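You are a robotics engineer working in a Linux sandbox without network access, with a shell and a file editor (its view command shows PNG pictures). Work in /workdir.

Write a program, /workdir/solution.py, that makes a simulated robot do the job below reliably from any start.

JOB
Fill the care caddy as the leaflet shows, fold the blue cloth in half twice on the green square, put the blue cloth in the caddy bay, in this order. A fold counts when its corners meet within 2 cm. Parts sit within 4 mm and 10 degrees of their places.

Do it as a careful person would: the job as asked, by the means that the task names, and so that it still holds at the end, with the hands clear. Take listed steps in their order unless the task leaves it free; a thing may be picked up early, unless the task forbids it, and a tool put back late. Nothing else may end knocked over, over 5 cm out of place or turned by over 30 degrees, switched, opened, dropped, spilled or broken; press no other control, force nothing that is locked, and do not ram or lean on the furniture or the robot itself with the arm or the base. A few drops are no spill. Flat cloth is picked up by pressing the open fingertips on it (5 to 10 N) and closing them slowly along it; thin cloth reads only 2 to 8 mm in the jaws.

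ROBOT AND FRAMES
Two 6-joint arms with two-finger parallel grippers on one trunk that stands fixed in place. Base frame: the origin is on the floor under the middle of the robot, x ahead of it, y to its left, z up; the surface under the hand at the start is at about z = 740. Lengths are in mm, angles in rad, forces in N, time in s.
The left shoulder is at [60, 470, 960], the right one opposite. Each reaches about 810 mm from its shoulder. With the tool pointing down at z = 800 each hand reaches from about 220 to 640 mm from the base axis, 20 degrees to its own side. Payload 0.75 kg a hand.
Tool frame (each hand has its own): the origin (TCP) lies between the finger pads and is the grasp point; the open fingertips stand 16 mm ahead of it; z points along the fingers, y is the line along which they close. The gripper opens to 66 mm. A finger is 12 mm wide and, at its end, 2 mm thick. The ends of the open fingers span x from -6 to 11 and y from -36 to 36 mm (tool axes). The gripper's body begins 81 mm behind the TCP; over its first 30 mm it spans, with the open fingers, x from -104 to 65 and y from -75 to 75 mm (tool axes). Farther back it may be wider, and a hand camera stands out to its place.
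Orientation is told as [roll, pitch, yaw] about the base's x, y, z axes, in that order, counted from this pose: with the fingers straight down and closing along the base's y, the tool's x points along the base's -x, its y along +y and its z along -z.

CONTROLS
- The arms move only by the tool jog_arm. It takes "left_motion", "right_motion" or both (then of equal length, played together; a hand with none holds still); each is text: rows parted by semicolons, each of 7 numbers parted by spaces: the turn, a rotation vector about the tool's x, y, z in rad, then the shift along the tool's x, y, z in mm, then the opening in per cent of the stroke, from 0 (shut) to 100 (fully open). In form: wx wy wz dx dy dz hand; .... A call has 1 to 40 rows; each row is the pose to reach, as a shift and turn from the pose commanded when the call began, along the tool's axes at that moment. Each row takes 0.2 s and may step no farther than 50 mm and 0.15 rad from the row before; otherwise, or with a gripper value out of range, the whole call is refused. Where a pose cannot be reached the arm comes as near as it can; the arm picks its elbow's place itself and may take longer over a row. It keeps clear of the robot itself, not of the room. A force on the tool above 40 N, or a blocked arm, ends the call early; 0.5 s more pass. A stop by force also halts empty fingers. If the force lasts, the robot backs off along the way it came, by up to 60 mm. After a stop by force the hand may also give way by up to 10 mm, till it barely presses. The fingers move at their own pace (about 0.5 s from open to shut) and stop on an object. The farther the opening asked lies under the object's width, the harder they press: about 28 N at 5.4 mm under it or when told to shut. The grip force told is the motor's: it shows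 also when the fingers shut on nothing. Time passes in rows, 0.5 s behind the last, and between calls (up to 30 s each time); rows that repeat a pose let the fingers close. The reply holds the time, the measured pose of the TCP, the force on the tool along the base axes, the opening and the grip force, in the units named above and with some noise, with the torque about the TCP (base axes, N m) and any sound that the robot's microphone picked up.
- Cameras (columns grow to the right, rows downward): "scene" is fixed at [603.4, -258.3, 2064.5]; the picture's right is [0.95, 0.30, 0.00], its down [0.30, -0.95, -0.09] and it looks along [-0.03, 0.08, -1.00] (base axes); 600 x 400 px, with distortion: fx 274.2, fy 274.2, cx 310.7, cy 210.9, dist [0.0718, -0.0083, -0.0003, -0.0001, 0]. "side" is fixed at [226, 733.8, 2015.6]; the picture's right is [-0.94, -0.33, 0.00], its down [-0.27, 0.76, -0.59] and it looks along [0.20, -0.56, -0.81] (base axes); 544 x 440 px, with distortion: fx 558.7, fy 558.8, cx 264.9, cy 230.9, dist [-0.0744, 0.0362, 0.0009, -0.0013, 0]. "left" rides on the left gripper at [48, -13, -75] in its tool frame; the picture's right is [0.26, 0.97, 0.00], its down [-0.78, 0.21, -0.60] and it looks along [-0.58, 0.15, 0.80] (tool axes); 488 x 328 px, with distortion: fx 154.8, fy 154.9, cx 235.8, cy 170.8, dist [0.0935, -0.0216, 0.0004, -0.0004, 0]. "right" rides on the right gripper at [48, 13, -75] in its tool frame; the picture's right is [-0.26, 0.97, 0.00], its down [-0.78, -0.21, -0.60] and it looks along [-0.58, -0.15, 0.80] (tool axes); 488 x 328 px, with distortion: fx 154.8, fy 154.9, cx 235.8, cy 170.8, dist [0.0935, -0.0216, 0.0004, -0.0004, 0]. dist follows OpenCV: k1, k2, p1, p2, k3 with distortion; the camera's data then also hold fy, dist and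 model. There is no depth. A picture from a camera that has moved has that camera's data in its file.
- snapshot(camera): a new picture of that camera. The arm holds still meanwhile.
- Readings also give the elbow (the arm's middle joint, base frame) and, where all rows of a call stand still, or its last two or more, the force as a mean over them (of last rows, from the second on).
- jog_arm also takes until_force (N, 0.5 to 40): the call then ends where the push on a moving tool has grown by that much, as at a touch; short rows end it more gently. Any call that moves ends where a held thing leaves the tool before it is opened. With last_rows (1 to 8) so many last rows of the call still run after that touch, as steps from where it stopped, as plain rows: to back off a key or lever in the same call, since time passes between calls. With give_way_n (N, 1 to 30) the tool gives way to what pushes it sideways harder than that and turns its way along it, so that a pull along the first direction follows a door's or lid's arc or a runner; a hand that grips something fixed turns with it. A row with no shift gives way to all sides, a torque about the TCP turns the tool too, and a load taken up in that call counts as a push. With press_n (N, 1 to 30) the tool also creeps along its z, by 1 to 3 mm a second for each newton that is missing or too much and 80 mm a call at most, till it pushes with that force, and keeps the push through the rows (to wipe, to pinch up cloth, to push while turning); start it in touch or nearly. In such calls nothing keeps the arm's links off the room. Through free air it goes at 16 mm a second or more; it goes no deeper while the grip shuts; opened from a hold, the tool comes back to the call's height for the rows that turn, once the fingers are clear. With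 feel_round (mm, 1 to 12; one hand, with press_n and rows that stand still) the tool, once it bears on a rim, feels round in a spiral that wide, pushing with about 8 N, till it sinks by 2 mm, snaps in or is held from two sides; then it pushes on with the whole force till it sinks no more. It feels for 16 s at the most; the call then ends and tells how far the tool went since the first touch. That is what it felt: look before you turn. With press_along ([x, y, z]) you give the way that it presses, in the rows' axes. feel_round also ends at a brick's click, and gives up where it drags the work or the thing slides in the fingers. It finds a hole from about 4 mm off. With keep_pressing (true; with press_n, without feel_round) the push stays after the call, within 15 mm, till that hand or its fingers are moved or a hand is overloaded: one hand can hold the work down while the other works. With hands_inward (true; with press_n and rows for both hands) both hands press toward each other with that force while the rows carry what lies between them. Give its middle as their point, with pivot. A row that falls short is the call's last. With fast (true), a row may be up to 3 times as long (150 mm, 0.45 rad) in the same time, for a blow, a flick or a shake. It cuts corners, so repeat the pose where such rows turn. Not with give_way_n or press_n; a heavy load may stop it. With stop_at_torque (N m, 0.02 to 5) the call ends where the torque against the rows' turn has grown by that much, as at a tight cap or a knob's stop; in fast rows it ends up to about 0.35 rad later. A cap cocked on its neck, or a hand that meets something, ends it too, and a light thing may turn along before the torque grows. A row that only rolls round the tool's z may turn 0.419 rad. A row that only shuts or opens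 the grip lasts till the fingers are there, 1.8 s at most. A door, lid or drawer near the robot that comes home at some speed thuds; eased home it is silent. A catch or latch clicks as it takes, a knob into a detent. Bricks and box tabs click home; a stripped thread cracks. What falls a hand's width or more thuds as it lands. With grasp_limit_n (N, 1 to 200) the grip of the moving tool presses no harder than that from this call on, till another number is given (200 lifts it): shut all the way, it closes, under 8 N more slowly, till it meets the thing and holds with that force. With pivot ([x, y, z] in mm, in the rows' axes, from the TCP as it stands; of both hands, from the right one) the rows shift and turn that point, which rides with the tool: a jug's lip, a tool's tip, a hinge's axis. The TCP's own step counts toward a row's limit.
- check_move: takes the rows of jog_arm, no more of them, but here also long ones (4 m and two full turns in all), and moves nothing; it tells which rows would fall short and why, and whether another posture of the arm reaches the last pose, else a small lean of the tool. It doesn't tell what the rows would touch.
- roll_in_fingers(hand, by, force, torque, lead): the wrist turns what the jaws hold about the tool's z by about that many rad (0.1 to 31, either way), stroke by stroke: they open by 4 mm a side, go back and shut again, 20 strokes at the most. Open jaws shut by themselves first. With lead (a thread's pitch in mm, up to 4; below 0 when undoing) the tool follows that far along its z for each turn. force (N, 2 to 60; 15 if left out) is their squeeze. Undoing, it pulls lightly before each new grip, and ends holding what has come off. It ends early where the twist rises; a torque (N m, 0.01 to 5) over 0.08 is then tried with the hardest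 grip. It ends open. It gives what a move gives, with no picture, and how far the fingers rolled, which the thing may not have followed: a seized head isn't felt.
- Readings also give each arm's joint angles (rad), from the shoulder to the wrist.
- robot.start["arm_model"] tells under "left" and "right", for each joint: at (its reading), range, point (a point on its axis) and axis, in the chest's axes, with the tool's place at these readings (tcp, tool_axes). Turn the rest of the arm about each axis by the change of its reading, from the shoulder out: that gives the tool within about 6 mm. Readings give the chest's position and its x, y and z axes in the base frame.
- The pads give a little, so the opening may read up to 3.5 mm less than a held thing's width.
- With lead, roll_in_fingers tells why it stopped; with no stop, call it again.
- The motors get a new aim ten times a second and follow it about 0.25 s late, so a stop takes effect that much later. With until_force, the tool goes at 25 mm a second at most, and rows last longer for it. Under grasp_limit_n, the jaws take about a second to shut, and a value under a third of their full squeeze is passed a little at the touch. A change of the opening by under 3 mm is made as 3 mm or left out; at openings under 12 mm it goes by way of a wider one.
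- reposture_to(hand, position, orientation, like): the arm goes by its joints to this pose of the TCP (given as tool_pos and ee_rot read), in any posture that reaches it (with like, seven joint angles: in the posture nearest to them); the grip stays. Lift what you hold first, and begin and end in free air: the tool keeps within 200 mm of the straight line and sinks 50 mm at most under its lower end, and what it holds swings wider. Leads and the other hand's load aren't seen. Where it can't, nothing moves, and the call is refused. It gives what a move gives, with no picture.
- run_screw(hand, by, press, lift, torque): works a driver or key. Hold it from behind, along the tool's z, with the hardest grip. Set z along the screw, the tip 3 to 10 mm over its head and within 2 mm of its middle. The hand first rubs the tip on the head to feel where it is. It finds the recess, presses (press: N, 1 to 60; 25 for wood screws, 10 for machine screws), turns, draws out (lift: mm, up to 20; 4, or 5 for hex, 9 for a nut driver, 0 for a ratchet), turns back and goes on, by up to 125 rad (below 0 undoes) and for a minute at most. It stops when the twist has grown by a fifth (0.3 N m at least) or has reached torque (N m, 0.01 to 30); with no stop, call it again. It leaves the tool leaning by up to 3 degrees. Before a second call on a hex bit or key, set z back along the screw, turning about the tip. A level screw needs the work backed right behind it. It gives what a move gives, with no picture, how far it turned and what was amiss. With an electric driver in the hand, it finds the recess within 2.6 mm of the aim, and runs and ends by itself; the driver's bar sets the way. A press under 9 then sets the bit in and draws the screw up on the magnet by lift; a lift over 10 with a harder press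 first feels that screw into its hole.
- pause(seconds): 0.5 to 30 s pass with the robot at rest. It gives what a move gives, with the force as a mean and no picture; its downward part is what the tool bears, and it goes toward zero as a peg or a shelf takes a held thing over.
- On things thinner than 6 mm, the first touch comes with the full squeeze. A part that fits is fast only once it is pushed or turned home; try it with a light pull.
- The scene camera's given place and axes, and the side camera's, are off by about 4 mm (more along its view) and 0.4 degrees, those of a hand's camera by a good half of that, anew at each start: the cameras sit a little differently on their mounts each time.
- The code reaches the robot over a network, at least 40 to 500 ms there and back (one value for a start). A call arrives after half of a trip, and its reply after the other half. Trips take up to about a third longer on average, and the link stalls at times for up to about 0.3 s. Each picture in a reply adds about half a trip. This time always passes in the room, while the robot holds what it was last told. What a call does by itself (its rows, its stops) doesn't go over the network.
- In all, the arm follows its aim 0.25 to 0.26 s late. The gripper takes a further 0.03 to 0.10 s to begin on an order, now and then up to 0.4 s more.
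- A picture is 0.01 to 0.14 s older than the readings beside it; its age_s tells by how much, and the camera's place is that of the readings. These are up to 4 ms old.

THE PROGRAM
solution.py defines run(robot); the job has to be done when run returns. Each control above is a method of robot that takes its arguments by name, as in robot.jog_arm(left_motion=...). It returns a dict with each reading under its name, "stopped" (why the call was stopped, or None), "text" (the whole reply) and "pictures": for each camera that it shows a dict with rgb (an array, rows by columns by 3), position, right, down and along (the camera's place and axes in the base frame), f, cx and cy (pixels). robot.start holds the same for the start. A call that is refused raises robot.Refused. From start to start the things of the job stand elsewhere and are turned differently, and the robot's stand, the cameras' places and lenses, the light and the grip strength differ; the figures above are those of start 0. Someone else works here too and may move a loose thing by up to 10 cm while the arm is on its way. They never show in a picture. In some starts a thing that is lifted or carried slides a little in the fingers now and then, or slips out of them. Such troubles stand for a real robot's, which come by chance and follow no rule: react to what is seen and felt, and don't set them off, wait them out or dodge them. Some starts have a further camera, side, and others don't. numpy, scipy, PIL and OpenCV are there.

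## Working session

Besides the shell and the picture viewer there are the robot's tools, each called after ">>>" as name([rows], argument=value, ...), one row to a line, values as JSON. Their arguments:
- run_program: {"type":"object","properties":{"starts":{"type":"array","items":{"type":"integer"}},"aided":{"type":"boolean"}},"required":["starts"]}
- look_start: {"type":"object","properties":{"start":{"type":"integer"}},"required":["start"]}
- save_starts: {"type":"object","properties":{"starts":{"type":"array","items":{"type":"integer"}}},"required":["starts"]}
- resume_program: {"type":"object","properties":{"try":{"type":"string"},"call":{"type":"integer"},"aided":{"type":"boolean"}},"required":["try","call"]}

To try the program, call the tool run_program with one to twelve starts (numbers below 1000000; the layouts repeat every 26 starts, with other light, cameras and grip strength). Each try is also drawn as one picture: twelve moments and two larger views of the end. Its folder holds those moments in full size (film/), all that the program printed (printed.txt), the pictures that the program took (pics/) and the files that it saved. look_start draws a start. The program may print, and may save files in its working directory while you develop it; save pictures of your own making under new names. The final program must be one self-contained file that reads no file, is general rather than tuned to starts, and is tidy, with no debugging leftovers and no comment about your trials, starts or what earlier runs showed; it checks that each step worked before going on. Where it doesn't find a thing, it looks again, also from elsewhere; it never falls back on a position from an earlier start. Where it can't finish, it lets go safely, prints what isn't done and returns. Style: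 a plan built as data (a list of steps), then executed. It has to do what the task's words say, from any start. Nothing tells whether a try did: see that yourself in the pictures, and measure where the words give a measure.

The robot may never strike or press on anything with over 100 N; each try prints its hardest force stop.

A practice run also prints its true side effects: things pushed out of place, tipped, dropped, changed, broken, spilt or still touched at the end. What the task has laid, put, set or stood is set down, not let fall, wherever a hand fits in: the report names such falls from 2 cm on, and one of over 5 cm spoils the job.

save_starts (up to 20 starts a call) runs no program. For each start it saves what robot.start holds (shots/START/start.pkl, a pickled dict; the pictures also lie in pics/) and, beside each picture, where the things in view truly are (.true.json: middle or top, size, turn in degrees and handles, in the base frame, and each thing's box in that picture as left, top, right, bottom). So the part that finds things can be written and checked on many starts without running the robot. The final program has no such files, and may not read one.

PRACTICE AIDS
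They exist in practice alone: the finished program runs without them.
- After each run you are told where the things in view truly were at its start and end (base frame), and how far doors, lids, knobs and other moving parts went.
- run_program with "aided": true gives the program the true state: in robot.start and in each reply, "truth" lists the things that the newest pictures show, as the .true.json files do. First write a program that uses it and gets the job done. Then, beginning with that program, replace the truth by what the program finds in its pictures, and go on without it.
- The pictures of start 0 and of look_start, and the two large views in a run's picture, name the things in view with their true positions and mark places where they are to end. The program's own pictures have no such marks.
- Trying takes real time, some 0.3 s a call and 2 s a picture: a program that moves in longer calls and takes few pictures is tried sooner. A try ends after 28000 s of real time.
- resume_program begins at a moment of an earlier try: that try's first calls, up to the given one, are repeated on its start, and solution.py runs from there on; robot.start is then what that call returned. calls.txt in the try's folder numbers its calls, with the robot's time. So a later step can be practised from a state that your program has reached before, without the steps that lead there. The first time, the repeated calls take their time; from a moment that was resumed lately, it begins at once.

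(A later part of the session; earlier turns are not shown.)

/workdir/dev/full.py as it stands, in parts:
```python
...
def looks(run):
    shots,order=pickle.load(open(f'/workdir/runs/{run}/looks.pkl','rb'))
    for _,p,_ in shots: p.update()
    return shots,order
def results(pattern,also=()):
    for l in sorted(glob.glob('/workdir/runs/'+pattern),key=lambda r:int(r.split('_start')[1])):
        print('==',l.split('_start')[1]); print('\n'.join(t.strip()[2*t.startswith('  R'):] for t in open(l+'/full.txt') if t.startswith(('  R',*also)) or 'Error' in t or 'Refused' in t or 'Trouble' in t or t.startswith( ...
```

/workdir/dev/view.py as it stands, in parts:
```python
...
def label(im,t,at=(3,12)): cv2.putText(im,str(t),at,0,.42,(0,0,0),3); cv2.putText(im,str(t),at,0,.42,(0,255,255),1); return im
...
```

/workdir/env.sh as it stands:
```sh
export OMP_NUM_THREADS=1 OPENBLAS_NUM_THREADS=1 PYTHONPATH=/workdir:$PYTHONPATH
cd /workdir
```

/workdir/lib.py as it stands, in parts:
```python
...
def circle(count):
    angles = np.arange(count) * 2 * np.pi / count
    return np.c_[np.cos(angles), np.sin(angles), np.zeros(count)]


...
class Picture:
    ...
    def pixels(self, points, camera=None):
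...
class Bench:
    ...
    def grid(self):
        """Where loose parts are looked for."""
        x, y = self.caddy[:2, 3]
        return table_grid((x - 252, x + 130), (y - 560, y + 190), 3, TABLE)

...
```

>>> run_program(starts=[1,5,7,8,18,24,27,31,33,34,44,50], aided=true)

```text
start 1: the program ran to its end; ended at 261 s after 111 calls; force stops 0; side effects: none; picture: runs/101_start1/film.png
truly, at the start (base frame, mm): grease tub middle [318.0, 280.0, 764.0], turned 23.0 degrees; oil bottle middle [314.0, 113.0, 785.0], turned -151.0 degrees; red nozzle brush middle [277.0, -146.0, 793.0], turned -61.0 degrees; yellow nozzle brush middle [325.0, -76.0, 793.0], turned -124.0 degrees; purple nozzle brush middle [327.0, 33.0, 793.0], turned -76.0 degrees; grease tub lid middle [275.0, 195.0, 746.0], turned 81.0 degrees; oil bottle cap middle [294.0, -17.0, 749.0], turned 88.0 degrees; blue cloth middle [452.0, -188.0, 741.0], its own corners [[265.0, -106.0, 741.0], [363.0, -365.0, 741.0], [630.0, -271.0, 741.0], [529.0, -8.0, 743.0]], 100% lying open; green square top [527.0, -515.0, 740.0], turned 90.0 degrees; caddy bay top [462.0, 100.0, 744.0], turned 90.0 degrees; care caddy middle [462.0, 155.0, 750.0], turned -90.0 degrees
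truly, at the end (base frame, mm): grease tub middle [318.0, 280.0, 764.0], turned 23.0 degrees; oil bottle middle [314.0, 113.0, 785.0], turned -151.0 degrees; red nozzle brush middle [277.0, -146.0, 793.0], turned -61.0 degrees; yellow nozzle brush middle [325.0, -76.0, 793.0], turned -124.0 degrees; purple nozzle brush middle [327.0, 33.0, 793.0], turned -76.0 degrees; grease tub lid middle [275.0, 195.0, 746.0], turned 81.0 degrees; oil bottle cap middle [294.0, -17.0, 749.0], turned 88.0 degrees; blue cloth middle [390.0, -443.0, 745.0], its own corners [[323.0, -304.0, 741.0], [333.0, -585.0, 741.0], [315.0, -567.0, 741.0], [330.0, -305.0, 746.0]], 53% lying open; green square top [527.0, -515.0, 740.0], turned 90.0 degrees; caddy bay top [462.0, 100.0, 744.0], turned 90.0 degrees; seal tin middle [422.0, 717.0, 750.0], turned -78.0 degrees; fuse carton middle [512.0, 713.0, 750.0], turned -96.0 degrees; care caddy middle [462.0, 155.0, 750.0], turned -90.0 degrees; white spares box right front ear middle [430.0, 820.0, 741.0], turned to -0.0 degrees (shut 90.0, open 0.0)
truly, parts that move: white spares box right front ear turns from 90 (shut) to 0 (open) degrees: -0 at the start, -0 to -0 on the way, -0 at the end

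start 5: the program ran to its end; ended at 207 s after 92 calls; force stops 0; side effects: none; picture: runs/101_start5/film.png
truly, at the start (base frame, mm): grease tub middle [310.0, 216.0, 764.0], turned 100.0 degrees; oil bottle middle [394.0, -87.0, 785.0], turned 147.0 degrees; red nozzle brush middle [308.0, -87.0, 793.0], turned -75.0 degrees; yellow nozzle brush middle [391.0, -194.0, 793.0], turned -64.0 degrees; purple nozzle brush middle [361.0, 33.0, 793.0], turned -57.0 degrees; grease tub lid middle [294.0, 75.0, 746.0], turned 90.0 degrees; oil bottle cap middle [338.0, -228.0, 749.0], turned 133.0 degrees; blue cloth middle [576.0, -182.0, 741.0], its own corners [[425.0, -46.0, 751.0], [438.0, -324.0, 741.0], [720.0, -314.0, 741.0], [704.0, -33.0, 743.0]], 100% lying open; green square top [577.0, -565.0, 740.0], turned 90.0 degrees; caddy bay top [512.0, 50.0, 744.0], turned 90.0 degrees; care caddy middle [512.0, 105.0, 750.0], turned -90.0 degrees
truly, at the end (base frame, mm): grease tub middle [310.0, 216.0, 764.0], turned 100.0 degrees; oil bottle middle [394.0, -87.0, 785.0], turned 147.0 degrees; red nozzle brush middle [308.0, -87.0, 793.0], turned -75.0 degrees; yellow nozzle brush middle [391.0, -194.0, 793.0], turned -64.0 degrees; purple nozzle brush middle [361.0, 33.0, 793.0], turned -57.0 degrees; grease tub lid middle [294.0, 75.0, 746.0], turned 90.0 degrees; oil bottle cap middle [338.0, -228.0, 749.0], turned 133.0 degrees; blue cloth middle [408.0, -451.0, 744.0], its own corners [[333.0, -308.0, 741.0], [348.0, -590.0, 741.0], [349.0, -587.0, 743.0], [357.0, -316.0, 743.0]], 51% lying open; green square top [577.0, -565.0, 740.0], turned 90.0 degrees; caddy bay top [512.0, 50.0, 744.0], turned 90.0 degrees; seal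 tin middle [472.0, 667.0, 750.0], turned -78.0 degrees; fuse carton middle [562.0, 663.0, 750.0], turned -96.0 degrees; white spares box right front ear middle [480.0, 770.0, 741.0], turned to -0.0 degrees (shut 90.0, open 0.0); care caddy middle [512.0, 105.0, 750.0], turned -90.0 degrees; filter cartridge middle [652.0, 668.0, 750.0], turned -90.0 degrees
truly, parts that move: white spares box right front ear turns from 90 (shut) to 0 (open) degrees: -0 at the start, -0 to -0 on the way, -0 at the end

start 7: the program ran to its end; ended at 217 s after 100 calls; force stops 0; side effects: none; picture: runs/101_start7/film.png
truly, at the start (base frame, mm): grease tub middle [356.0, 228.0, 764.0], turned 39.0 degrees; oil bottle middle [407.0, 60.0, 785.0], turned 23.0 degrees; red nozzle brush middle [392.0, -102.0, 793.0], turned -92.0 degrees; yellow nozzle brush middle [427.0, -226.0, 793.0], turned -94.0 degrees; purple nozzle brush middle [388.0, -36.0, 793.0], turned -79.0 degrees; grease tub lid middle [385.0, 130.0, 746.0], turned -162.0 degrees; oil bottle cap middle [409.0, -152.0, 749.0], turned 113.0 degrees; blue cloth middle [618.0, -195.0, 741.0], its own corners [[468.0, -53.0, 741.0], [476.0, -334.0, 741.0], [759.0, -332.0, 741.0], [752.0, -51.0, 743.0]], 100% lying open; green square top [627.0, -565.0, 740.0], turned 90.0 degrees; caddy bay top [562.0, 50.0, 744.0], turned 90.0 degrees; care caddy middle [562.0, 105.0, 750.0], turned -90.0 degrees
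truly, at the end (base frame, mm): grease tub middle [356.0, 228.0, 764.0], turned 39.0 degrees; oil bottle middle [407.0, 60.0, 785.0], turned 23.0 degrees; red nozzle brush middle [392.0, -102.0, 793.0], turned -92.0 degrees; yellow nozzle brush middle [427.0, -226.0, 793.0], turned -94.0 degrees; purple nozzle brush middle [388.0, -36.0, 793.0], turned -79.0 degrees; grease tub lid middle [385.0, 130.0, 746.0], turned -162.0 degrees; oil bottle cap middle [409.0, -152.0, 749.0], turned 113.0 degrees; blue cloth middle [402.0, -429.0, 744.0], its own corners [[310.0, -295.0, 741.0], [346.0, -574.0, 741.0], [357.0, -565.0, 743.0], [320.0, -318.0, 743.0]], 53% lying open; green square top [627.0, -565.0, 740.0], turned 90.0 degrees; caddy bay top [562.0, 50.0, 744.0], turned 90.0 degrees; seal tin middle [522.0, 667.0, 750.0], turned -78.0 degrees; fuse carton middle [612.0, 663.0, 750.0], turned -96.0 degrees
truly, parts that move: white spares box right front ear turns from 90 (shut) to 0 (open) degrees: -0 at the start, -0 to -0 on the way, -0 at the end

start 8: the program ran to its end; ended at 242 s after 100 calls; force stops 0; side effects: none; picture: runs/101_start8/film.png
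truly, at the start (base frame, mm): grease tub middle [379.0, 282.0, 764.0], turned 115.0 degrees; oil bottle middle [372.0, -158.0, 785.0], turned 141.0 degrees; red nozzle brush middle [346.0, 0.0, 793.0], turned -84.0 degrees; yellow nozzle brush middle [412.0, -78.0, 793.0], turned -108.0 degrees; purple nozzle brush middle [459.0, -55.0, 793.0], turned -61.0 degrees; grease tub lid middle [375.0, 120.0, 746.0], turned 73.0 degrees; oil bottle cap middle [383.0, 200.0, 749.0], turned 123.0 degrees; blue cloth middle [621.0, -150.0, 741.0], its own corners [[481.0, 2.0, 741.0], [470.0, -280.0, 741.0], [753.0, -295.0, 741.0], [764.0, -15.0, 743.0]], 100% lying open; green square top [627.0, -515.0, 740.0], turned 90.0 degrees; caddy bay top [562.0, 100.0, 744.0], turned 90.0 degrees; care caddy middle [562.0, 155.0, 750.0], turned -90.0 degrees
truly, at the end (base frame, mm): grease tub middle [379.0, 282.0, 764.0], turned 115.0 degrees; oil bottle middle [372.0, -158.0, 785.0], turned 141.0 degrees; red nozzle brush middle [346.0, 0.0, 793.0], turned -84.0 degrees; yellow nozzle brush middle [412.0, -78.0, 793.0], turned -108.0 degrees; purple nozzle brush middle [459.0, -55.0, 793.0], turned -61.0 degrees; grease tub lid middle [375.0, 120.0, 746.0], turned 73.0 degrees; oil bottle cap middle [383.0, 200.0, 749.0], turned 123.0 degrees; blue cloth middle [401.0, -446.0, 745.0], its own corners [[323.0, -304.0, 741.0], [342.0, -585.0, 741.0], [345.0, -580.0, 743.0], [345.0, -308.0, 743.0]], 48% lying open; green square top [627.0, -515.0, 740.0], turned 90.0 degrees; caddy bay top [562.0, 100.0, 744.0], turned 90.0 degrees; seal tin middle [522.0, 718.0, 750.0], turned -78.0 degrees; care caddy middle [562.0, 155.0, 750.0], turned -90.0 degrees; fuse carton middle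 [612.0, 713.0, 750.0], turned -96.0 degrees

start 18: the program ran to its end; ended at 221 s after 89 calls; force stops 0; side effects: none; picture: runs/101_start18/film.png
truly, at the start (base frame, mm): grease tub middle [316.0, 222.0, 764.0], turned -99.0 degrees; oil bottle middle [379.0, -41.0, 785.0], turned 152.0 degrees; red nozzle brush middle [286.0, -123.0, 793.0], turned -121.0 degrees; yellow nozzle brush middle [343.0, -230.0, 793.0], turned -63.0 degrees; purple nozzle brush middle [282.0, -62.0, 793.0], turned -103.0 degrees; grease tub lid middle [363.0, 36.0, 746.0], turned 99.0 degrees; oil bottle cap middle [374.0, 186.0, 749.0], turned 131.0 degrees; blue cloth middle [495.0, -223.0, 741.0], its own corners [[364.0, -64.0, 741.0], [336.0, -344.0, 741.0], [618.0, -376.0, 741.0], [645.0, -97.0, 743.0]], 100% lying open; green square top [577.0, -565.0, 740.0], turned 90.0 degrees; caddy bay top [512.0, 50.0, 744.0], turned 90.0 degrees; care caddy middle [512.0, 105.0, 750.0], turned -90.0 degrees
truly, at the end (base frame, mm): grease tub middle [316.0, 222.0, 764.0], turned -99.0 degrees; oil bottle middle [379.0, -41.0, 785.0], turned 152.0 degrees; red nozzle brush middle [286.0, -123.0, 793.0], turned -121.0 degrees; yellow nozzle brush middle [343.0, -230.0, 793.0], turned -63.0 degrees; purple nozzle brush middle [282.0, -62.0, 793.0], turned -103.0 degrees; grease tub lid middle [363.0, 36.0, 746.0], turned 99.0 degrees; oil bottle cap middle [374.0, 186.0, 749.0], turned 131.0 degrees; blue cloth middle [390.0, -438.0, 746.0], its own corners [[318.0, -296.0, 741.0], [339.0, -577.0, 741.0], [331.0, -570.0, 742.0], [343.0, -297.0, 743.0]], 47% lying open; green square top [577.0, -565.0, 740.0], turned 90.0 degrees; caddy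 bay top [512.0, 50.0, 744.0], turned 90.0 degrees; seal tin middle [472.0, 667.0, 750.0], turned -78.0 degrees; fuse carton middle [562.0, 663.0, 750.0], turned -96.0 degrees; white spares box right front ear middle [480.0, 770.0, 741.0], turned to -0.0 degrees (shut 90.0, open 0.0); filter cartridge middle [652.0, 668.0, 750.0], turned -90.0 degrees; care caddy middle [512.0, 105.0, 750.0], turned -90.0 degrees
truly, parts that move: white spares box right front ear turns from 90 (shut) to 0 (open) degrees: -0 at the start, -0 to -0 on the way, -0 at the end

start 24: the program ran to its end; ended at 202 s after 88 calls; force stops 0; side effects: none; picture: runs/101_start24/film.png
truly, at the start (base frame, mm): grease tub middle [373.0, 199.0, 764.0], turned 75.0 degrees; oil bottle middle [365.0, 24.0, 785.0], turned -178.0 degrees; red nozzle brush middle [331.0, -69.0, 793.0], turned -57.0 degrees; yellow nozzle brush middle [345.0, -159.0, 793.0], turned -97.0 degrees; purple nozzle brush middle [284.0, -88.0, 793.0], turned -58.0 degrees; grease tub lid middle [318.0, 100.0, 746.0], turned 104.0 degrees; oil bottle cap middle [329.0, -208.0, 749.0], turned 140.0 degrees; blue cloth middle [506.0, -219.0, 741.0], its own corners [[357.0, -76.0, 741.0], [363.0, -357.0, 741.0], [646.0, -356.0, 741.0], [641.0, -76.0, 743.0]], 100% lying open; green square top [577.0, -565.0, 740.0], turned 90.0 degrees; caddy bay top [512.0, 50.0, 744.0], turned 90.0 degrees; care caddy middle [512.0, 105.0, 750.0], turned -90.0 degrees; caddy leaflet middle [747.0, 32.0, 873.0], turned -91.0 degrees
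truly, at the end (base frame, mm): grease tub middle [373.0, 199.0, 764.0], turned 75.0 degrees; oil bottle middle [365.0, 24.0, 785.0], turned -178.0 degrees; red nozzle brush middle [331.0, -69.0, 793.0], turned -57.0 degrees; yellow nozzle brush middle [345.0, -159.0, 793.0], turned -97.0 degrees; purple nozzle brush middle [284.0, -88.0, 793.0], turned -58.0 degrees; grease tub lid middle [318.0, 100.0, 746.0], turned 104.0 degrees; oil bottle cap middle [329.0, -208.0, 749.0], turned -81.0 degrees; blue cloth middle [391.0, -441.0, 743.0], its own corners [[344.0, -295.0, 741.0], [331.0, -577.0, 741.0], [295.0, -567.0, 741.0], [341.0, -291.0, 742.0]], 58% lying open; green square top [577.0, -565.0, 740.0], turned 90.0 degrees; caddy bay top [512.0, 50.0, 744.0], turned 90.0 degrees; seal tin middle [472.0, 667.0, 750.0], turned -78.0 degrees; fuse carton middle [562.0, 663.0, 750.0], turned -96.0 degrees; care caddy middle [512.0, 105.0, 750.0], turned -90.0 degrees
truly, parts that move: white spares box right front ear turns from 90 (shut) to 0 (open) degrees: -0 at the start, -0 to -0 on the way, -0 at the end

start 27: the program ran to its end; ended at 220 s after 89 calls; force stops 0; side effects: none; picture: runs/101_start27/film.png
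truly, at the start (base frame, mm): grease tub middle [318.0, 280.0, 764.0], turned 23.0 degrees; oil bottle middle [314.0, 113.0, 785.0], turned -151.0 degrees; red nozzle brush middle [277.0, -146.0, 793.0], turned -61.0 degrees; yellow nozzle brush middle [325.0, -76.0, 793.0], turned -124.0 degrees; purple nozzle brush middle [327.0, 33.0, 793.0], turned -76.0 degrees; grease tub lid middle [275.0, 195.0, 746.0], turned 81.0 degrees; oil bottle cap middle [294.0, -17.0, 749.0], turned 88.0 degrees; blue cloth middle [452.0, -188.0, 741.0], its own corners [[265.0, -106.0, 741.0], [363.0, -365.0, 741.0], [630.0, -271.0, 741.0], [529.0, -8.0, 743.0]], 100% lying open; green square top [527.0, -515.0, 740.0], turned 90.0 degrees; caddy bay top [462.0, 100.0, 744.0], turned 90.0 degrees; care caddy middle [462.0, 155.0, 750.0], turned -90.0 degrees
truly, at the end (base frame, mm): grease tub middle [318.0, 280.0, 764.0], turned 23.0 degrees; oil bottle middle [314.0, 113.0, 785.0], turned -151.0 degrees; red nozzle brush middle [277.0, -146.0, 793.0], turned -61.0 degrees; yellow nozzle brush middle [325.0, -76.0, 793.0], turned -124.0 degrees; purple nozzle brush middle [327.0, 33.0, 793.0], turned -76.0 degrees; grease tub lid middle [275.0, 195.0, 746.0], turned 81.0 degrees; oil bottle cap middle [294.0, -17.0, 749.0], turned 88.0 degrees; blue cloth middle [386.0, -453.0, 745.0], its own corners [[312.0, -313.0, 741.0], [332.0, -593.0, 741.0], [326.0, -588.0, 742.0], [324.0, -324.0, 743.0]], 49% lying open; green square top [527.0, -515.0, 740.0], turned 90.0 degrees; caddy bay top [462.0, 100.0, 744.0], turned 90.0 degrees; fuse carton middle [512.0, 713.0, 750.0], turned -96.0 degrees; care caddy middle [462.0, 155.0, 750.0], turned -90.0 degrees; filter cartridge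 middle [602.0, 718.0, 750.0], turned -90.0 degrees
truly, parts that move: white spares box right front ear turns from 90 (shut) to 0 (open) degrees: -0 at the start, -0 to -0 on the way, -0 at the end

start 31: the program ran to its end; ended at 209 s after 93 calls; force stops 0; side effects: none; picture: runs/101_start31/film.png
truly, at the start (base frame, mm): grease tub middle [310.0, 216.0, 764.0], turned 100.0 degrees; oil bottle middle [394.0, -87.0, 785.0], turned 147.0 degrees; red nozzle brush middle [308.0, -87.0, 793.0], turned -75.0 degrees; yellow nozzle brush middle [391.0, -194.0, 793.0], turned -64.0 degrees; purple nozzle brush middle [361.0, 33.0, 793.0], turned -57.0 degrees; grease tub lid middle [294.0, 75.0, 746.0], turned 90.0 degrees; oil bottle cap middle [338.0, -228.0, 749.0], turned 133.0 degrees; blue cloth middle [576.0, -182.0, 741.0], its own corners [[425.0, -46.0, 751.0], [438.0, -324.0, 741.0], [720.0, -314.0, 741.0], [704.0, -33.0, 743.0]], 100% lying open; green square top [577.0, -565.0, 740.0], turned 90.0 degrees; caddy bay top [512.0, 50.0, 744.0], turned 90.0 degrees; care caddy middle [512.0, 105.0, 750.0], turned -90.0 degrees
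truly, at the end (base frame, mm): grease tub middle [310.0, 216.0, 764.0], turned 100.0 degrees; oil bottle middle [394.0, -87.0, 785.0], turned 147.0 degrees; red nozzle brush middle [308.0, -87.0, 793.0], turned -75.0 degrees; yellow nozzle brush middle [391.0, -194.0, 793.0], turned -64.0 degrees; purple nozzle brush middle [361.0, 33.0, 793.0], turned -57.0 degrees; grease tub lid middle [294.0, 75.0, 746.0], turned 90.0 degrees; oil bottle cap middle [338.0, -228.0, 749.0], turned 133.0 degrees; blue cloth middle [386.0, -427.0, 748.0], its own corners [[324.0, -282.0, 741.0], [336.0, -564.0, 741.0], [335.0, -549.0, 743.0], [353.0, -291.0, 743.0]], 41% lying open; green square top [577.0, -565.0, 740.0], turned 90.0 degrees; caddy bay top [512.0, 50.0, 744.0], turned 90.0 degrees; seal tin middle [472.0, 667.0, 750.0], turned -78.0 degrees; fuse carton middle [562.0, 663.0, 750.0], turned -96.0 degrees; care caddy middle [512.0, 105.0, 750.0], turned -90.0 degrees
truly, parts that move: white spares box right front ear turns from 90 (shut) to 0 (open) degrees: -0 at the start, -0 to -0 on the way, -0 at the end

start 33: the program ran to its end; ended at 253 s after 102 calls; force stops 0; side effects: none; picture: runs/101_start33/film.png
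truly, at the start (base frame, mm): grease tub middle [356.0, 228.0, 764.0], turned 39.0 degrees; oil bottle middle [407.0, 61.0, 785.0], turned 23.0 degrees; red nozzle brush middle [393.0, -102.0, 793.0], turned -92.0 degrees; yellow nozzle brush middle [428.0, -225.0, 793.0], turned -94.0 degrees; purple nozzle brush middle [388.0, -36.0, 793.0], turned -79.0 degrees; grease tub lid middle [385.0, 130.0, 746.0], turned -162.0 degrees; oil bottle cap middle [409.0, -152.0, 749.0], turned 113.0 degrees; blue cloth middle [618.0, -195.0, 741.0], its own corners [[468.0, -53.0, 741.0], [476.0, -334.0, 741.0], [759.0, -331.0, 741.0], [752.0, -50.0, 743.0]], 100% lying open; green square top [627.0, -565.0, 740.0], turned 90.0 degrees; caddy bay top [562.0, 50.0, 744.0], turned 90.0 degrees; care caddy middle [562.0, 105.0, 750.0], turned -90.0 degrees
truly, at the end (base frame, mm): grease tub middle [356.0, 228.0, 764.0], turned 39.0 degrees; oil bottle middle [407.0, 61.0, 785.0], turned 23.0 degrees; red nozzle brush middle [393.0, -102.0, 793.0], turned -92.0 degrees; yellow nozzle brush middle [428.0, -225.0, 793.0], turned -94.0 degrees; purple nozzle brush middle [388.0, -36.0, 793.0], turned -79.0 degrees; grease tub lid middle [385.0, 130.0, 746.0], turned -162.0 degrees; oil bottle cap middle [409.0, -152.0, 749.0], turned 113.0 degrees; blue cloth middle [411.0, -455.0, 745.0], its own corners [[370.0, -301.0, 741.0], [334.0, -581.0, 741.0], [320.0, -575.0, 742.0], [390.0, -310.0, 743.0]], 52% lying open; green square top [627.0, -565.0, 740.0], turned 90.0 degrees; caddy bay top [562.0, 50.0, 744.0], turned 90.0 degrees; seal tin middle [522.0, 668.0, 750.0], turned -78.0 degrees; fuse carton middle [612.0, 663.0, 750.0], turned -96.0 degrees; white spares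 box right front ear middle [529.0, 771.0, 741.0], turned to -0.0 degrees (shut 90.0, open 0.0)
truly, parts that move: white spares box right front ear turns from 90 (shut) to 0 (open) degrees: -0 at the start, -0 to -0 on the way, -0 at the end

start 34: the program ran to its end; ended at 246 s after 101 calls; force stops 0; side effects: none; picture: runs/101_start34/film.png
truly, at the start (base frame, mm): grease tub middle [379.0, 282.0, 764.0], turned 115.0 degrees; oil bottle middle [372.0, -158.0, 785.0], turned 141.0 degrees; red nozzle brush middle [346.0, 0.0, 793.0], turned -84.0 degrees; yellow nozzle brush middle [412.0, -78.0, 793.0], turned -108.0 degrees; purple nozzle brush middle [459.0, -55.0, 793.0], turned -61.0 degrees; grease tub lid middle [375.0, 120.0, 746.0], turned 73.0 degrees; oil bottle cap middle [383.0, 200.0, 749.0], turned 123.0 degrees; blue cloth middle [621.0, -150.0, 741.0], its own corners [[481.0, 1.0, 741.0], [470.0, -280.0, 741.0], [753.0, -296.0, 741.0], [764.0, -15.0, 743.0]], 100% lying open; green square top [627.0, -515.0, 740.0], turned 90.0 degrees; caddy bay top [562.0, 100.0, 744.0], turned 90.0 degrees; care caddy middle [562.0, 155.0, 750.0], turned -90.0 degrees
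truly, at the end (base frame, mm): grease tub middle [379.0, 282.0, 764.0], turned 115.0 degrees; oil bottle middle [372.0, -158.0, 785.0], turned 141.0 degrees; red nozzle brush middle [346.0, 0.0, 793.0], turned -84.0 degrees; yellow nozzle brush middle [412.0, -78.0, 793.0], turned -108.0 degrees; purple nozzle brush middle [459.0, -55.0, 793.0], turned -61.0 degrees; grease tub lid middle [375.0, 120.0, 746.0], turned 73.0 degrees; oil bottle cap middle [383.0, 200.0, 749.0], turned 123.0 degrees; blue cloth middle [405.0, -439.0, 745.0], its own corners [[319.0, -304.0, 741.0], [349.0, -584.0, 741.0], [348.0, -568.0, 743.0], [354.0, -314.0, 743.0]], 50% lying open; green square top [627.0, -515.0, 740.0], turned 90.0 degrees; caddy bay top [562.0, 100.0, 744.0], turned 90.0 degrees; seal tin middle [522.0, 717.0, 750.0], turned -78.0 degrees; care caddy middle [562.0, 155.0, 750.0], turned -90.0 degrees; fuse carton middle [612.0, 713.0, 750.0], turned -96.0 degrees
truly, parts that move: white spares box right front ear turns from 90 (shut) to 0 (open) degrees: -0 at the start, -0 to -0 on the way, -0 at the end

start 44: the program ran to its end; ended at 222 s after 88 calls; force stops 0; side effects: none; picture: runs/101_start44/film.png
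truly, at the start (base frame, mm): grease tub middle [316.0, 222.0, 764.0], turned -99.0 degrees; oil bottle middle [379.0, -41.0, 785.0], turned 152.0 degrees; red nozzle brush middle [286.0, -123.0, 793.0], turned -121.0 degrees; yellow nozzle brush middle [343.0, -230.0, 793.0], turned -63.0 degrees; purple nozzle brush middle [282.0, -62.0, 793.0], turned -103.0 degrees; grease tub lid middle [363.0, 36.0, 746.0], turned 99.0 degrees; oil bottle cap middle [374.0, 186.0, 749.0], turned 131.0 degrees; blue cloth middle [495.0, -223.0, 741.0], its own corners [[364.0, -64.0, 741.0], [336.0, -344.0, 741.0], [618.0, -376.0, 741.0], [645.0, -97.0, 743.0]], 100% lying open; green square top [577.0, -565.0, 740.0], turned 90.0 degrees; caddy bay top [512.0, 50.0, 744.0], turned 90.0 degrees; care caddy middle [512.0, 105.0, 750.0], turned -90.0 degrees
truly, at the end (base frame, mm): grease tub middle [316.0, 222.0, 764.0], turned -99.0 degrees; oil bottle middle [379.0, -41.0, 785.0], turned 152.0 degrees; red nozzle brush middle [286.0, -123.0, 793.0], turned -121.0 degrees; yellow nozzle brush middle [343.0, -230.0, 793.0], turned -63.0 degrees; purple nozzle brush middle [282.0, -62.0, 793.0], turned -103.0 degrees; grease tub lid middle [363.0, 36.0, 746.0], turned 99.0 degrees; oil bottle cap middle [374.0, 186.0, 749.0], turned 131.0 degrees; blue cloth middle [392.0, -444.0, 743.0], its own corners [[302.0, -312.0, 741.0], [345.0, -590.0, 741.0], [343.0, -585.0, 742.0], [310.0, -313.0, 745.0]], 54% lying open; green square top [577.0, -565.0, 740.0], turned 90.0 degrees; caddy bay top [512.0, 50.0, 744.0], turned 90.0 degrees; seal tin middle [472.0, 667.0, 750.0], turned -78.0 degrees; fuse carton middle [562.0, 663.0, 750.0], turned -96.0 degrees; filter cartridge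 middle [652.0, 668.0, 750.0], turned -90.0 degrees; care caddy middle [512.0, 105.0, 750.0], turned -90.0 degrees
truly, parts that move: white spares box right front ear turns from 90 (shut) to 0 (open) degrees: -0 at the start, -0 to -0 on the way, -0 at the end

start 50: the program ran to its end; ended at 219 s after 88 calls; force stops 0; side effects: none; picture: runs/101_start50/film.png
truly, at the start (base frame, mm): grease tub middle [373.0, 199.0, 764.0], turned 75.0 degrees; oil bottle middle [365.0, 24.0, 785.0], turned -178.0 degrees; red nozzle brush middle [331.0, -69.0, 793.0], turned -57.0 degrees; yellow nozzle brush middle [345.0, -159.0, 793.0], turned -97.0 degrees; purple nozzle brush middle [284.0, -88.0, 793.0], turned -58.0 degrees; grease tub lid middle [318.0, 100.0, 746.0], turned 104.0 degrees; oil bottle cap middle [329.0, -208.0, 749.0], turned 140.0 degrees; blue cloth middle [506.0, -219.0, 741.0], its own corners [[357.0, -76.0, 741.0], [363.0, -357.0, 741.0], [646.0, -356.0, 741.0], [641.0, -76.0, 743.0]], 100% lying open; green square top [577.0, -565.0, 740.0], turned 90.0 degrees; caddy bay top [512.0, 50.0, 744.0], turned 90.0 degrees; care caddy middle [512.0, 105.0, 750.0], turned -90.0 degrees
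truly, at the end (base frame, mm): grease tub middle [373.0, 199.0, 764.0], turned 75.0 degrees; oil bottle middle [365.0, 24.0, 785.0], turned -178.0 degrees; red nozzle brush middle [331.0, -69.0, 793.0], turned -57.0 degrees; yellow nozzle brush middle [345.0, -159.0, 793.0], turned -97.0 degrees; purple nozzle brush middle [284.0, -88.0, 793.0], turned -58.0 degrees; grease tub lid middle [318.0, 100.0, 746.0], turned 104.0 degrees; oil bottle cap middle [329.0, -205.0, 749.0], turned 98.0 degrees; blue cloth middle [365.0, -416.0, 747.0], its own corners [[278.0, -280.0, 741.0], [323.0, -557.0, 741.0], [313.0, -539.0, 741.0], [314.0, -296.0, 744.0]], 45% lying open; green square top [577.0, -565.0, 740.0], turned 90.0 degrees; caddy bay top [512.0, 50.0, 744.0], turned 90.0 degrees; seal tin middle [472.0, 668.0, 750.0], turned -78.0 degrees; care caddy middle [512.0, 105.0, 750.0], turned -90.0 degrees
truly, parts that move: white spares box right front ear turns from 90 (shut) to 0 (open) degrees: -0 at the start, -0 to -0 on the way, -0 at the end
```

```bash
cd /workdir && . ./env.sh && python -c "
from dev.full import *
results('101_*')"
```

```text
== 1
open 0.93 err [[6,0],[2,1],[-1,-2],[0,1]] top 5.0
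open 0.78 err [[11,-3],[2,1],[0,-1],[6,0]] top 3.0
open 0.80 err [[10,-3],[1,2],[1,-2],[9,2]] top 3.0
open 0.78 err [[10,-4],[1,1],[1,-2],[5,2]] top 3.0
open [[0,0],[0,279],[283,5],[282,285]]
2 D [10,-7] C [-1,-7] A [-28,171,100] B [117,-86,0] top 101
3 D [9,-7] C [-1,-7] A [-4,105,133] B [10,-48,0] top 134
no tip
4 D [7,-12] C [-5,-16] A [13,32,39] B [-12,-10,1] top 40
5 D [35,-21] C [-5,-23] A [96,143,181] B [-13,-4,4] top 182
6 D [27,-26] C [-4,-30] A [42,39,95] B [-14,15,0] top 96
8 D [7,-29] C [1,-29] A [21,18,36] B [-17,10,0] top 37
9 D [9,-30] C [0,-30] A [37,16,27] B [-18,10,0] top 28
b5 D [8,-30] C [0,-31] A [111,101,162] B [-16,23,0] top 163
b6 D [8,-30] C [0,-31] A [19,91,141] B [-16,23,0] top 142
no tip
b7 D [7,-31] C [0,-31] A [2,48,79] B [-16,23,0] top 80
no tip
b9 D [3,-31] C [1,-31] A [26,13,28] B [-17,19,0] top 29
no tip
b10 D [3,-31] C [1,-31] A [25,13,28] B [-17,19,0] top 29
free D [3,-31] C [1,-31] A [7,1,5] B [-17,19,0] top 26
== 5
open 0.50 err [[8,-1],[1,4],[3,0],[2,1]] top 11.0
open 0.33 err [[9,-3],[1,4],[3,1],[0,-3]] top 3.0
open [[0,0],[0,281],[281,4],[282,285]]
2 D [12,-8] C [5,-7] A [-24,180,92] B [142,-74,0] top 93
3 D [12,-8] C [4,-8] A [-7,115,126] B [42,-51,0] top 127
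no tip
4 D [14,-12] C [0,-14] A [0,37,29] B [7,-17,0] top 30
5 D [15,-12] C [1,-14] A [112,140,172] B [6,-11,1] top 173
6 D [12,-14] C [0,-15] A [36,36,87] B [3,4,2] top 88
8 D [-12,-13] C [5,-13] A [24,20,28] B [1,3,2] top 29
9 D [-8,-14] C [4,-13] A [38,18,20] B [2,3,2] top 21
b5 D [-9,-14] C [4,-13] A [113,107,155] B [2,4,2] top 156
b6 D [-9,-14] C [4,-13] A [27,100,134] B [2,3,2] top 135
no tip
b7 D [-10,-14] C [4,-13] A [4,55,73] B [2,3,2] top 74
no tip
b9 D [-10,-14] C [5,-13] A [20,18,21] B [1,4,2] top 32
no tip
b10 D [-10,-14] C [5,-13] A [20,18,21] B [1,4,2] top 32
free D [-10,-14] C [5,-13] A [24,8,2] B [1,3,2] top 30
== 7
open 0.00 err [[7,-6],[2,2],[3,3],[1,2]] top 3.0
open 0.79 err [[9,-6],[2,1],[6,-3],[3,0]] top 3.0
open 0.74 err [[9,-5],[2,1],[7,-2],[1,1]] top 3.0
open [[0,0],[0,280],[283,5],[282,287]]
2 D [9,-7] C [-2,-6] A [-22,184,97] B [135,-75,0] top 98
3 D [9,-7] C [-2,-7] A [-7,121,130] B [36,-42,0] top 131
no tip
4 D [6,-19] C [-7,-21] A [2,51,36] B [23,-26,0] top 39
5 D [10,-20] C [-7,-21] A [116,152,174] B [19,-4,3] top 179
6 D [-3,-28] C [-5,-29] A [44,46,93] B [15,5,2] top 94
8 D [-34,-28] C [2,-30] A [27,26,34] B [13,7,2] top 35
9 D [-33,-28] C [2,-30] A [43,21,25] B [13,7,2] top 26
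b5 D [-34,-28] C [2,-30] A [121,99,161] B [13,8,2] top 162
b6 D [-34,-28] C [2,-30] A [33,104,137] B [12,8,2] top 138
no tip
b7 D [-34,-28] C [2,-30] A [5,62,77] B [13,8,2] top 78
no tip
b9 D [-36,-29] C [3,-31] A [17,23,25] B [12,9,2] top 30
no tip
b10 D [-36,-29] C [3,-31] A [16,22,25] B [12,9,2] top 30
free D [-36,-29] C [3,-31] A [10,23,2] B [11,9,2] top 26
== 8
open 0.71 err [[10,-4],[1,4],[0,-3],[-1,0]] top 7.0
open 0.75 err [[11,-3],[1,3],[16,-3],[-2,0]] top 3.0
open 0.73 err [[10,-4],[0,3],[6,-2],[4,1]] top 3.0
open [[0,0],[0,281],[283,5],[283,284]]
2 D [13,-8] C [-3,-8] A [-29,182,93] B [144,-79,0] top 94
3 D [13,-8] C [-3,-8] A [-11,117,128] B [45,-54,0] top 129
no tip
4 D [9,-20] C [-10,-23] A [5,46,33] B [21,-32,0] top 34
5 D [12,-22] C [-10,-23] A [112,150,175] B [24,-24,0] top 176
6 D [10,-23] C [-10,-24] A [35,36,89] B [4,5,2] top 90
8 D [-11,-22] C [-6,-22] A [19,22,31] B [3,5,2] top 42
9 D [-10,-23] C [-6,-22] A [35,21,22] B [3,5,2] top 38
b5 D [-10,-23] C [-6,-22] A [111,103,158] B [2,6,2] top 159
b6 D [-11,-23] C [-6,-22] A [24,97,135] B [2,5,2] top 136
no tip
b7 D [-11,-23] C [-6,-22] A [2,53,74] B [3,5,2] top 75
no tip
b9 D [-14,-23] C [-6,-22] A [22,16,23] B [3,5,2] top 40
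no tip
b10 D [-14,-23] C [-6,-22] A [21,16,22] B [3,5,2] top 41
free D [-14,-23] C [-6,-22] A [22,5,2] B [3,5,2] top 40
== 18
open 0.78 err [[13,-1],[2,7],[7,-3],[2,1]] top 3.0
open 0.89 err [[11,-2],[1,5],[3,0],[6,2]] top 3.0
open [[0,0],[0,281],[283,7],[280,288]]
2 D [17,-8] C [0,-8] A [-33,177,97] B [137,-86,0] top 98
3 D [16,-8] C [0,-8] A [-10,110,133] B [12,-52,0] top 134
no tip
4 D [15,-16] C [-8,-22] A [4,39,36] B [-6,-26,0] top 40
5 D [21,-18] C [-8,-22] A [109,141,180] B [0,-20,9] top 181
6 D [19,-21] C [-8,-23] A [40,34,94] B [-7,10,2] top 95
8 D [-6,-23] C [-4,-23] A [27,18,36] B [-8,8,1] top 43
9 D [5,-25] C [-5,-24] A [32,20,26] B [-8,8,1] top 41
no tip
b5 D [2,-25] C [-5,-24] A [124,116,161] B [-8,8,1] top 162
b6 D [0,-25] C [-5,-24] A [26,93,139] B [-8,8,2] top 140
no tip
b7 D [-4,-24] C [-5,-24] A [11,47,79] B [-8,8,1] top 80
no tip
b9 D [-7,-24] C [-4,-24] A [28,12,26] B [-8,7,1] top 42
b10 D [-12,-27] C [-4,-25] A [25,12,25] B [-8,7,1] top 42
free D [-12,-26] C [-4,-25] A [25,2,2] B [-8,7,1] top 40
== 24
open 0.81 err [[13,-1],[2,3],[13,-3],[2,-1]] top 7.0
open 0.74 err [[11,-3],[3,2],[2,-2],[8,2]] top 3.0
open [[0,0],[0,281],[283,5],[282,287]]
2 D [14,-10] C [7,-10] A [-31,173,106] B [130,-85,0] top 107
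3 D [15,-10] C [7,-10] A [-11,107,139] B [9,-59,0] top 140
no tip
4 D [14,-17] C [3,-18] A [2,36,44] B [-27,-16,0] top 45
5 D [20,-18] C [2,-18] A [109,136,187] B [-18,-18,19] top 188
6 D [21,-23] C [2,-23] A [34,32,100] B [-33,13,0] top 101
8 D [15,-27] C [1,-27] A [7,16,42] B [-35,5,0] top 43
9 D [19,-27] C [0,-28] A [19,13,33] B [-36,10,0] top 34
no tip
b5 D [19,-27] C [0,-28] A [105,112,169] B [-34,10,11] top 170
b6 D [19,-27] C [0,-28] A [15,91,146] B [-35,11,0] top 147
no tip
b7 D [18,-28] C [0,-28] A [-1,47,87] B [-35,10,0] top 88
no tip
b9 D [20,-28] C [0,-28] A [14,10,33] B [-36,11,0] top 34
no tip
b10 D [21,-29] C [0,-29] A [14,9,33] B [-36,12,0] top 34
free D [21,-29] C [0,-29] A [-3,-4,1] B [-36,11,0] top 20
== 27
N2
open 0.71 err [[8,-3],[2,1],[-1,-3],[0,0]] top 5.0
open 0.79 err [[10,-4],[1,2],[0,-3],[2,1]] top 3.0
open [[0,0],[0,280],[282,5],[281,286]]
2 D [9,-7] C [6,-7] A [-31,180,95] B [121,-79,0] top 96
3 D [9,-7] C [5,-8] A [-12,116,131] B [21,-49,0] top 132
no tip
4 D [12,-19] C [-1,-21] A [-11,46,33] B [-1,-24,0] top 34
5 D [15,-20] C [-1,-21] A [109,148,176] B [0,-8,1] top 177
6 D [15,-20] C [-2,-22] A [30,40,88] B [-4,4,1] top 89
8 D [8,-21] C [0,-21] A [2,24,32] B [-5,4,1] top 33
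9 D [10,-22] C [0,-22] A [18,22,21] B [-5,2,1] top 27
no tip
b5 D [9,-22] C [0,-22] A [107,118,157] B [-5,6,1] top 158
b6 D [7,-21] C [0,-22] A [17,103,137] B [-5,6,1] top 138
no tip
b7 D [7,-21] C [0,-22] A [-2,55,74] B [-5,6,1] top 75
no tip
b9 D [7,-21] C [0,-22] A [16,21,23] B [-5,6,1] top 32
no tip
b10 D [7,-21] C [0,-22] A [15,20,23] B [-5,6,1] top 32
free D [7,-21] C [0,-22] A [11,12,2] B [-5,6,1] top 33
== 31
N2
open 0.33 err [[8,0],[1,5],[3,-1],[6,1]] top 11.0
open 0.08 err [[10,-3],[1,5],[3,0],[3,-1]] top 3.0
open [[0,0],[0,282],[281,4],[282,286]]
2 D [13,-5] C [3,-5] A [-40,164,100] B [115,-73,0] top 101
3 D [13,-5] C [3,-5] A [-13,99,135] B [34,-37,0] top 136
no tip
4 D [7,-19] C [-7,-20] A [8,34,40] B [13,-15,0] top 41
5 D [14,-20] C [-7,-20] A [121,138,179] B [9,-5,3] top 182
6 D [4,-26] C [-7,-27] A [54,28,93] B [1,15,2] top 94
8 D [-19,-35] C [-5,-34] A [32,17,36] B [-1,15,2] top 46
9 D [-10,-34] C [-5,-34] A [41,12,26] B [-1,15,2] top 40
no tip
b5 D [-8,-35] C [-5,-34] A [128,106,162] B [-1,15,1] top 163
b6 D [-9,-35] C [-5,-34] A [30,84,140] B [-1,15,2] top 141
no tip
b7 D [-14,-35] C [-5,-34] A [14,40,78] B [-1,15,2] top 79
no tip
b9 D [-19,-38] C [-3,-37] A [37,6,26] B [-2,15,2] top 41
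no tip
b10 D [-19,-38] C [-3,-37] A [37,7,26] B [-2,15,2] top 41
free D [-19,-38] C [-4,-37] A [29,9,2] B [-1,15,2] top 42
== 33
N2
open 0.00 err [[10,-4],[2,2],[16,-11],[2,0]] top 3.0
open 0.77 err [[9,-5],[2,1],[9,-4],[-1,0]] top 3.0
open 0.74 err [[8,-5],[2,1],[1,-3],[3,-1]] top 3.0
open [[0,0],[0,280],[283,5],[282,286]]
2 D [10,-5] C [-2,-5] A [-34,172,97] B [132,-81,0] top 98
3 D [10,-5] C [-2,-5] A [-14,107,133] B [24,-52,0] top 134
no tip
4 D [9,-15] C [-10,-20] A [-2,36,35] B [-5,-25,0] top 37
5 D [16,-18] C [-9,-20] A [114,142,180] B [-2,-22,7] top 181
6 D [15,-18] C [-10,-21] A [36,32,93] B [-13,9,1] top 94
8 D [15,-20] C [-10,-21] A [0,18,34] B [-13,1,0] top 35
9 D [23,-22] C [-11,-23] A [10,20,25] B [-14,2,0] top 26
no tip
b5 D [23,-22] C [-11,-23] A [96,113,161] B [-14,3,3] top 162
b6 D [22,-22] C [-11,-23] A [15,96,136] B [-14,6,1] top 137
no tip
b7 D [22,-22] C [-11,-23] A [0,51,77] B [-14,6,1] top 78
no tip
b9 D [22,-22] C [-11,-23] A [17,16,26] B [-14,6,1] top 40
no tip
b10 D [22,-22] C [-11,-23] A [17,15,26] B [-14,6,1] top 40
free D [22,-22] C [-11,-23] A [20,9,2] B [-14,6,1] top 39
== 34
N2
open 0.78 err [[11,-3],[2,3],[1,-3],[1,1]] top 7.0
open 0.74 err [[9,-4],[1,3],[1,-4],[2,0]] top 3.0
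open 0.77 err [[10,-3],[0,3],[2,-3],[-6,1]] top 3.0
open [[0,0],[0,282],[283,6],[283,286]]
2 D [8,-5] C [-4,-4] A [-32,180,96] B [117,-79,0] top 97
3 D [7,-5] C [-5,-5] A [-14,116,132] B [18,-41,0] top 133
no tip
4 D [5,-11] C [-9,-15] A [-4,39,35] B [-3,-16,0] top 36
5 D [17,-17] C [-9,-17] A [104,150,179] B [2,12,2] top 180
6 D [8,-20] C [-7,-20] A [40,43,92] B [2,14,2] top 93
8 D [-20,-21] C [0,-21] A [24,24,34] B [1,13,2] top 35
9 D [-20,-21] C [0,-21] A [42,22,26] B [1,13,2] top 28
b5 D [-20,-21] C [0,-21] A [113,103,160] B [0,15,2] top 161
b6 D [-20,-21] C [0,-21] A [24,102,137] B [0,15,2] top 138
no tip
b7 D [-21,-21] C [0,-21] A [2,59,78] B [0,15,2] top 79
no tip
b9 D [-22,-21] C [1,-21] A [16,20,26] B [0,16,2] top 38
no tip
b10 D [-22,-21] C [1,-21] A [16,20,26] B [0,16,2] top 38
free D [-22,-21] C [1,-21] A [35,11,2] B [-1,16,2] top 36
== 44
N2
open 0.80 err [[10,-3],[0,4],[9,-6],[1,0]] top 3.0
open 0.90 err [[10,-2],[2,3],[2,0],[6,1]] top 3.0
open [[0,0],[0,282],[283,7],[278,288]]
2 D [14,-9] C [5,-9] A [-35,182,105] B [123,-81,0] top 106
3 D [13,-10] C [5,-9] A [-14,118,143] B [26,-53,0] top 144
no tip
4 D [11,-12] C [1,-15] A [-5,37,44] B [-1,-19,0] top 45
5 D [17,-15] C [2,-15] A [112,143,186] B [0,-1,1] top 187
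6 D [12,-18] C [2,-20] A [41,37,100] B [-1,6,1] top 101
8 D [-17,-17] C [7,-17] A [28,17,42] B [-1,6,1] top 43
9 D [-15,-18] C [7,-18] A [40,16,32] B [-2,6,1] top 33
b5 D [-14,-18] C [7,-18] A [115,103,168] B [-2,6,1] top 169
b6 D [-15,-18] C [7,-18] A [27,98,147] B [-2,6,1] top 148
no tip
b7 D [-16,-17] C [7,-18] A [7,54,88] B [-2,6,1] top 89
no tip
b9 D [-18,-17] C [8,-18] A [17,13,34] B [-2,5,1] top 35
no tip
b10 D [-18,-17] C [8,-18] A [17,13,34] B [-2,5,1] top 35
free D [-18,-17] C [8,-18] A [8,1,4] B [-2,5,1] top 18
== 50
N2
open 0.81 err [[15,-4],[3,5],[13,-7],[2,-1]] top 7.0
open 0.75 err [[12,-5],[3,2],[2,-5],[1,0]] top 3.0
open [[0,0],[0,281],[282,5],[282,286]]
2 D [10,-6] C [1,-5] A [-34,166,98] B [123,-76,0] top 99
3 D [11,-6] C [1,-5] A [-11,99,133] B [35,-39,0] top 134
no tip
4 D [4,-25] C [-11,-24] A [12,40,36] B [12,-17,0] top 42
5 D [11,-25] C [-11,-25] A [125,140,180] B [13,-17,10] top 181
6 D [-1,-33] C [-12,-34] A [56,33,93] B [1,16,2] top 94
8 D [-41,-39] C [-8,-40] A [49,15,35] B [-2,16,2] top 50
9 D [-41,-39] C [-8,-40] A [65,13,24] B [-2,16,2] top 47
b5 D [-41,-39] C [-8,-40] A [128,77,161] B [-2,17,2] top 162
b6 D [-41,-39] C [-8,-40] A [38,81,138] B [-2,17,2] top 139
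no tip
b7 D [-41,-39] C [-8,-40] A [16,42,77] B [-2,17,2] top 78
no tip
b9 D [-45,-41] C [-9,-44] A [32,5,24] B [-6,18,1] top 48
no tip
b10 D [-45,-41] C [-9,-44] A [31,5,24] B [-6,18,1] top 48
free D [-45,-41] C [-9,-44] A [35,17,3] B [-9,18,0] top 41
```

```bash
cd /workdir && . ./env.sh && python - <<'E'
from dev.full import *
ims=[]
for s in (8,18,31,34,5,33):
    shots,order=looks(f'101_start{s}')
    for k in (-9,-8,-7,-1):
        n,p,t=shots[k]
        im=np.ascontiguousarray(p.raw[...,::-1])
        for q in t['own_corners']: cv2.circle(im,tuple(p.pixels(np.array(q)).round().astype(int)),3,(0,0,255),1)
        ims.append(label(np.ascontiguousarray(im[::-1,::-1][110:,100:]),f'{s}:{n}'))
grid(ims,4)
E
```

```text
(no output)
```

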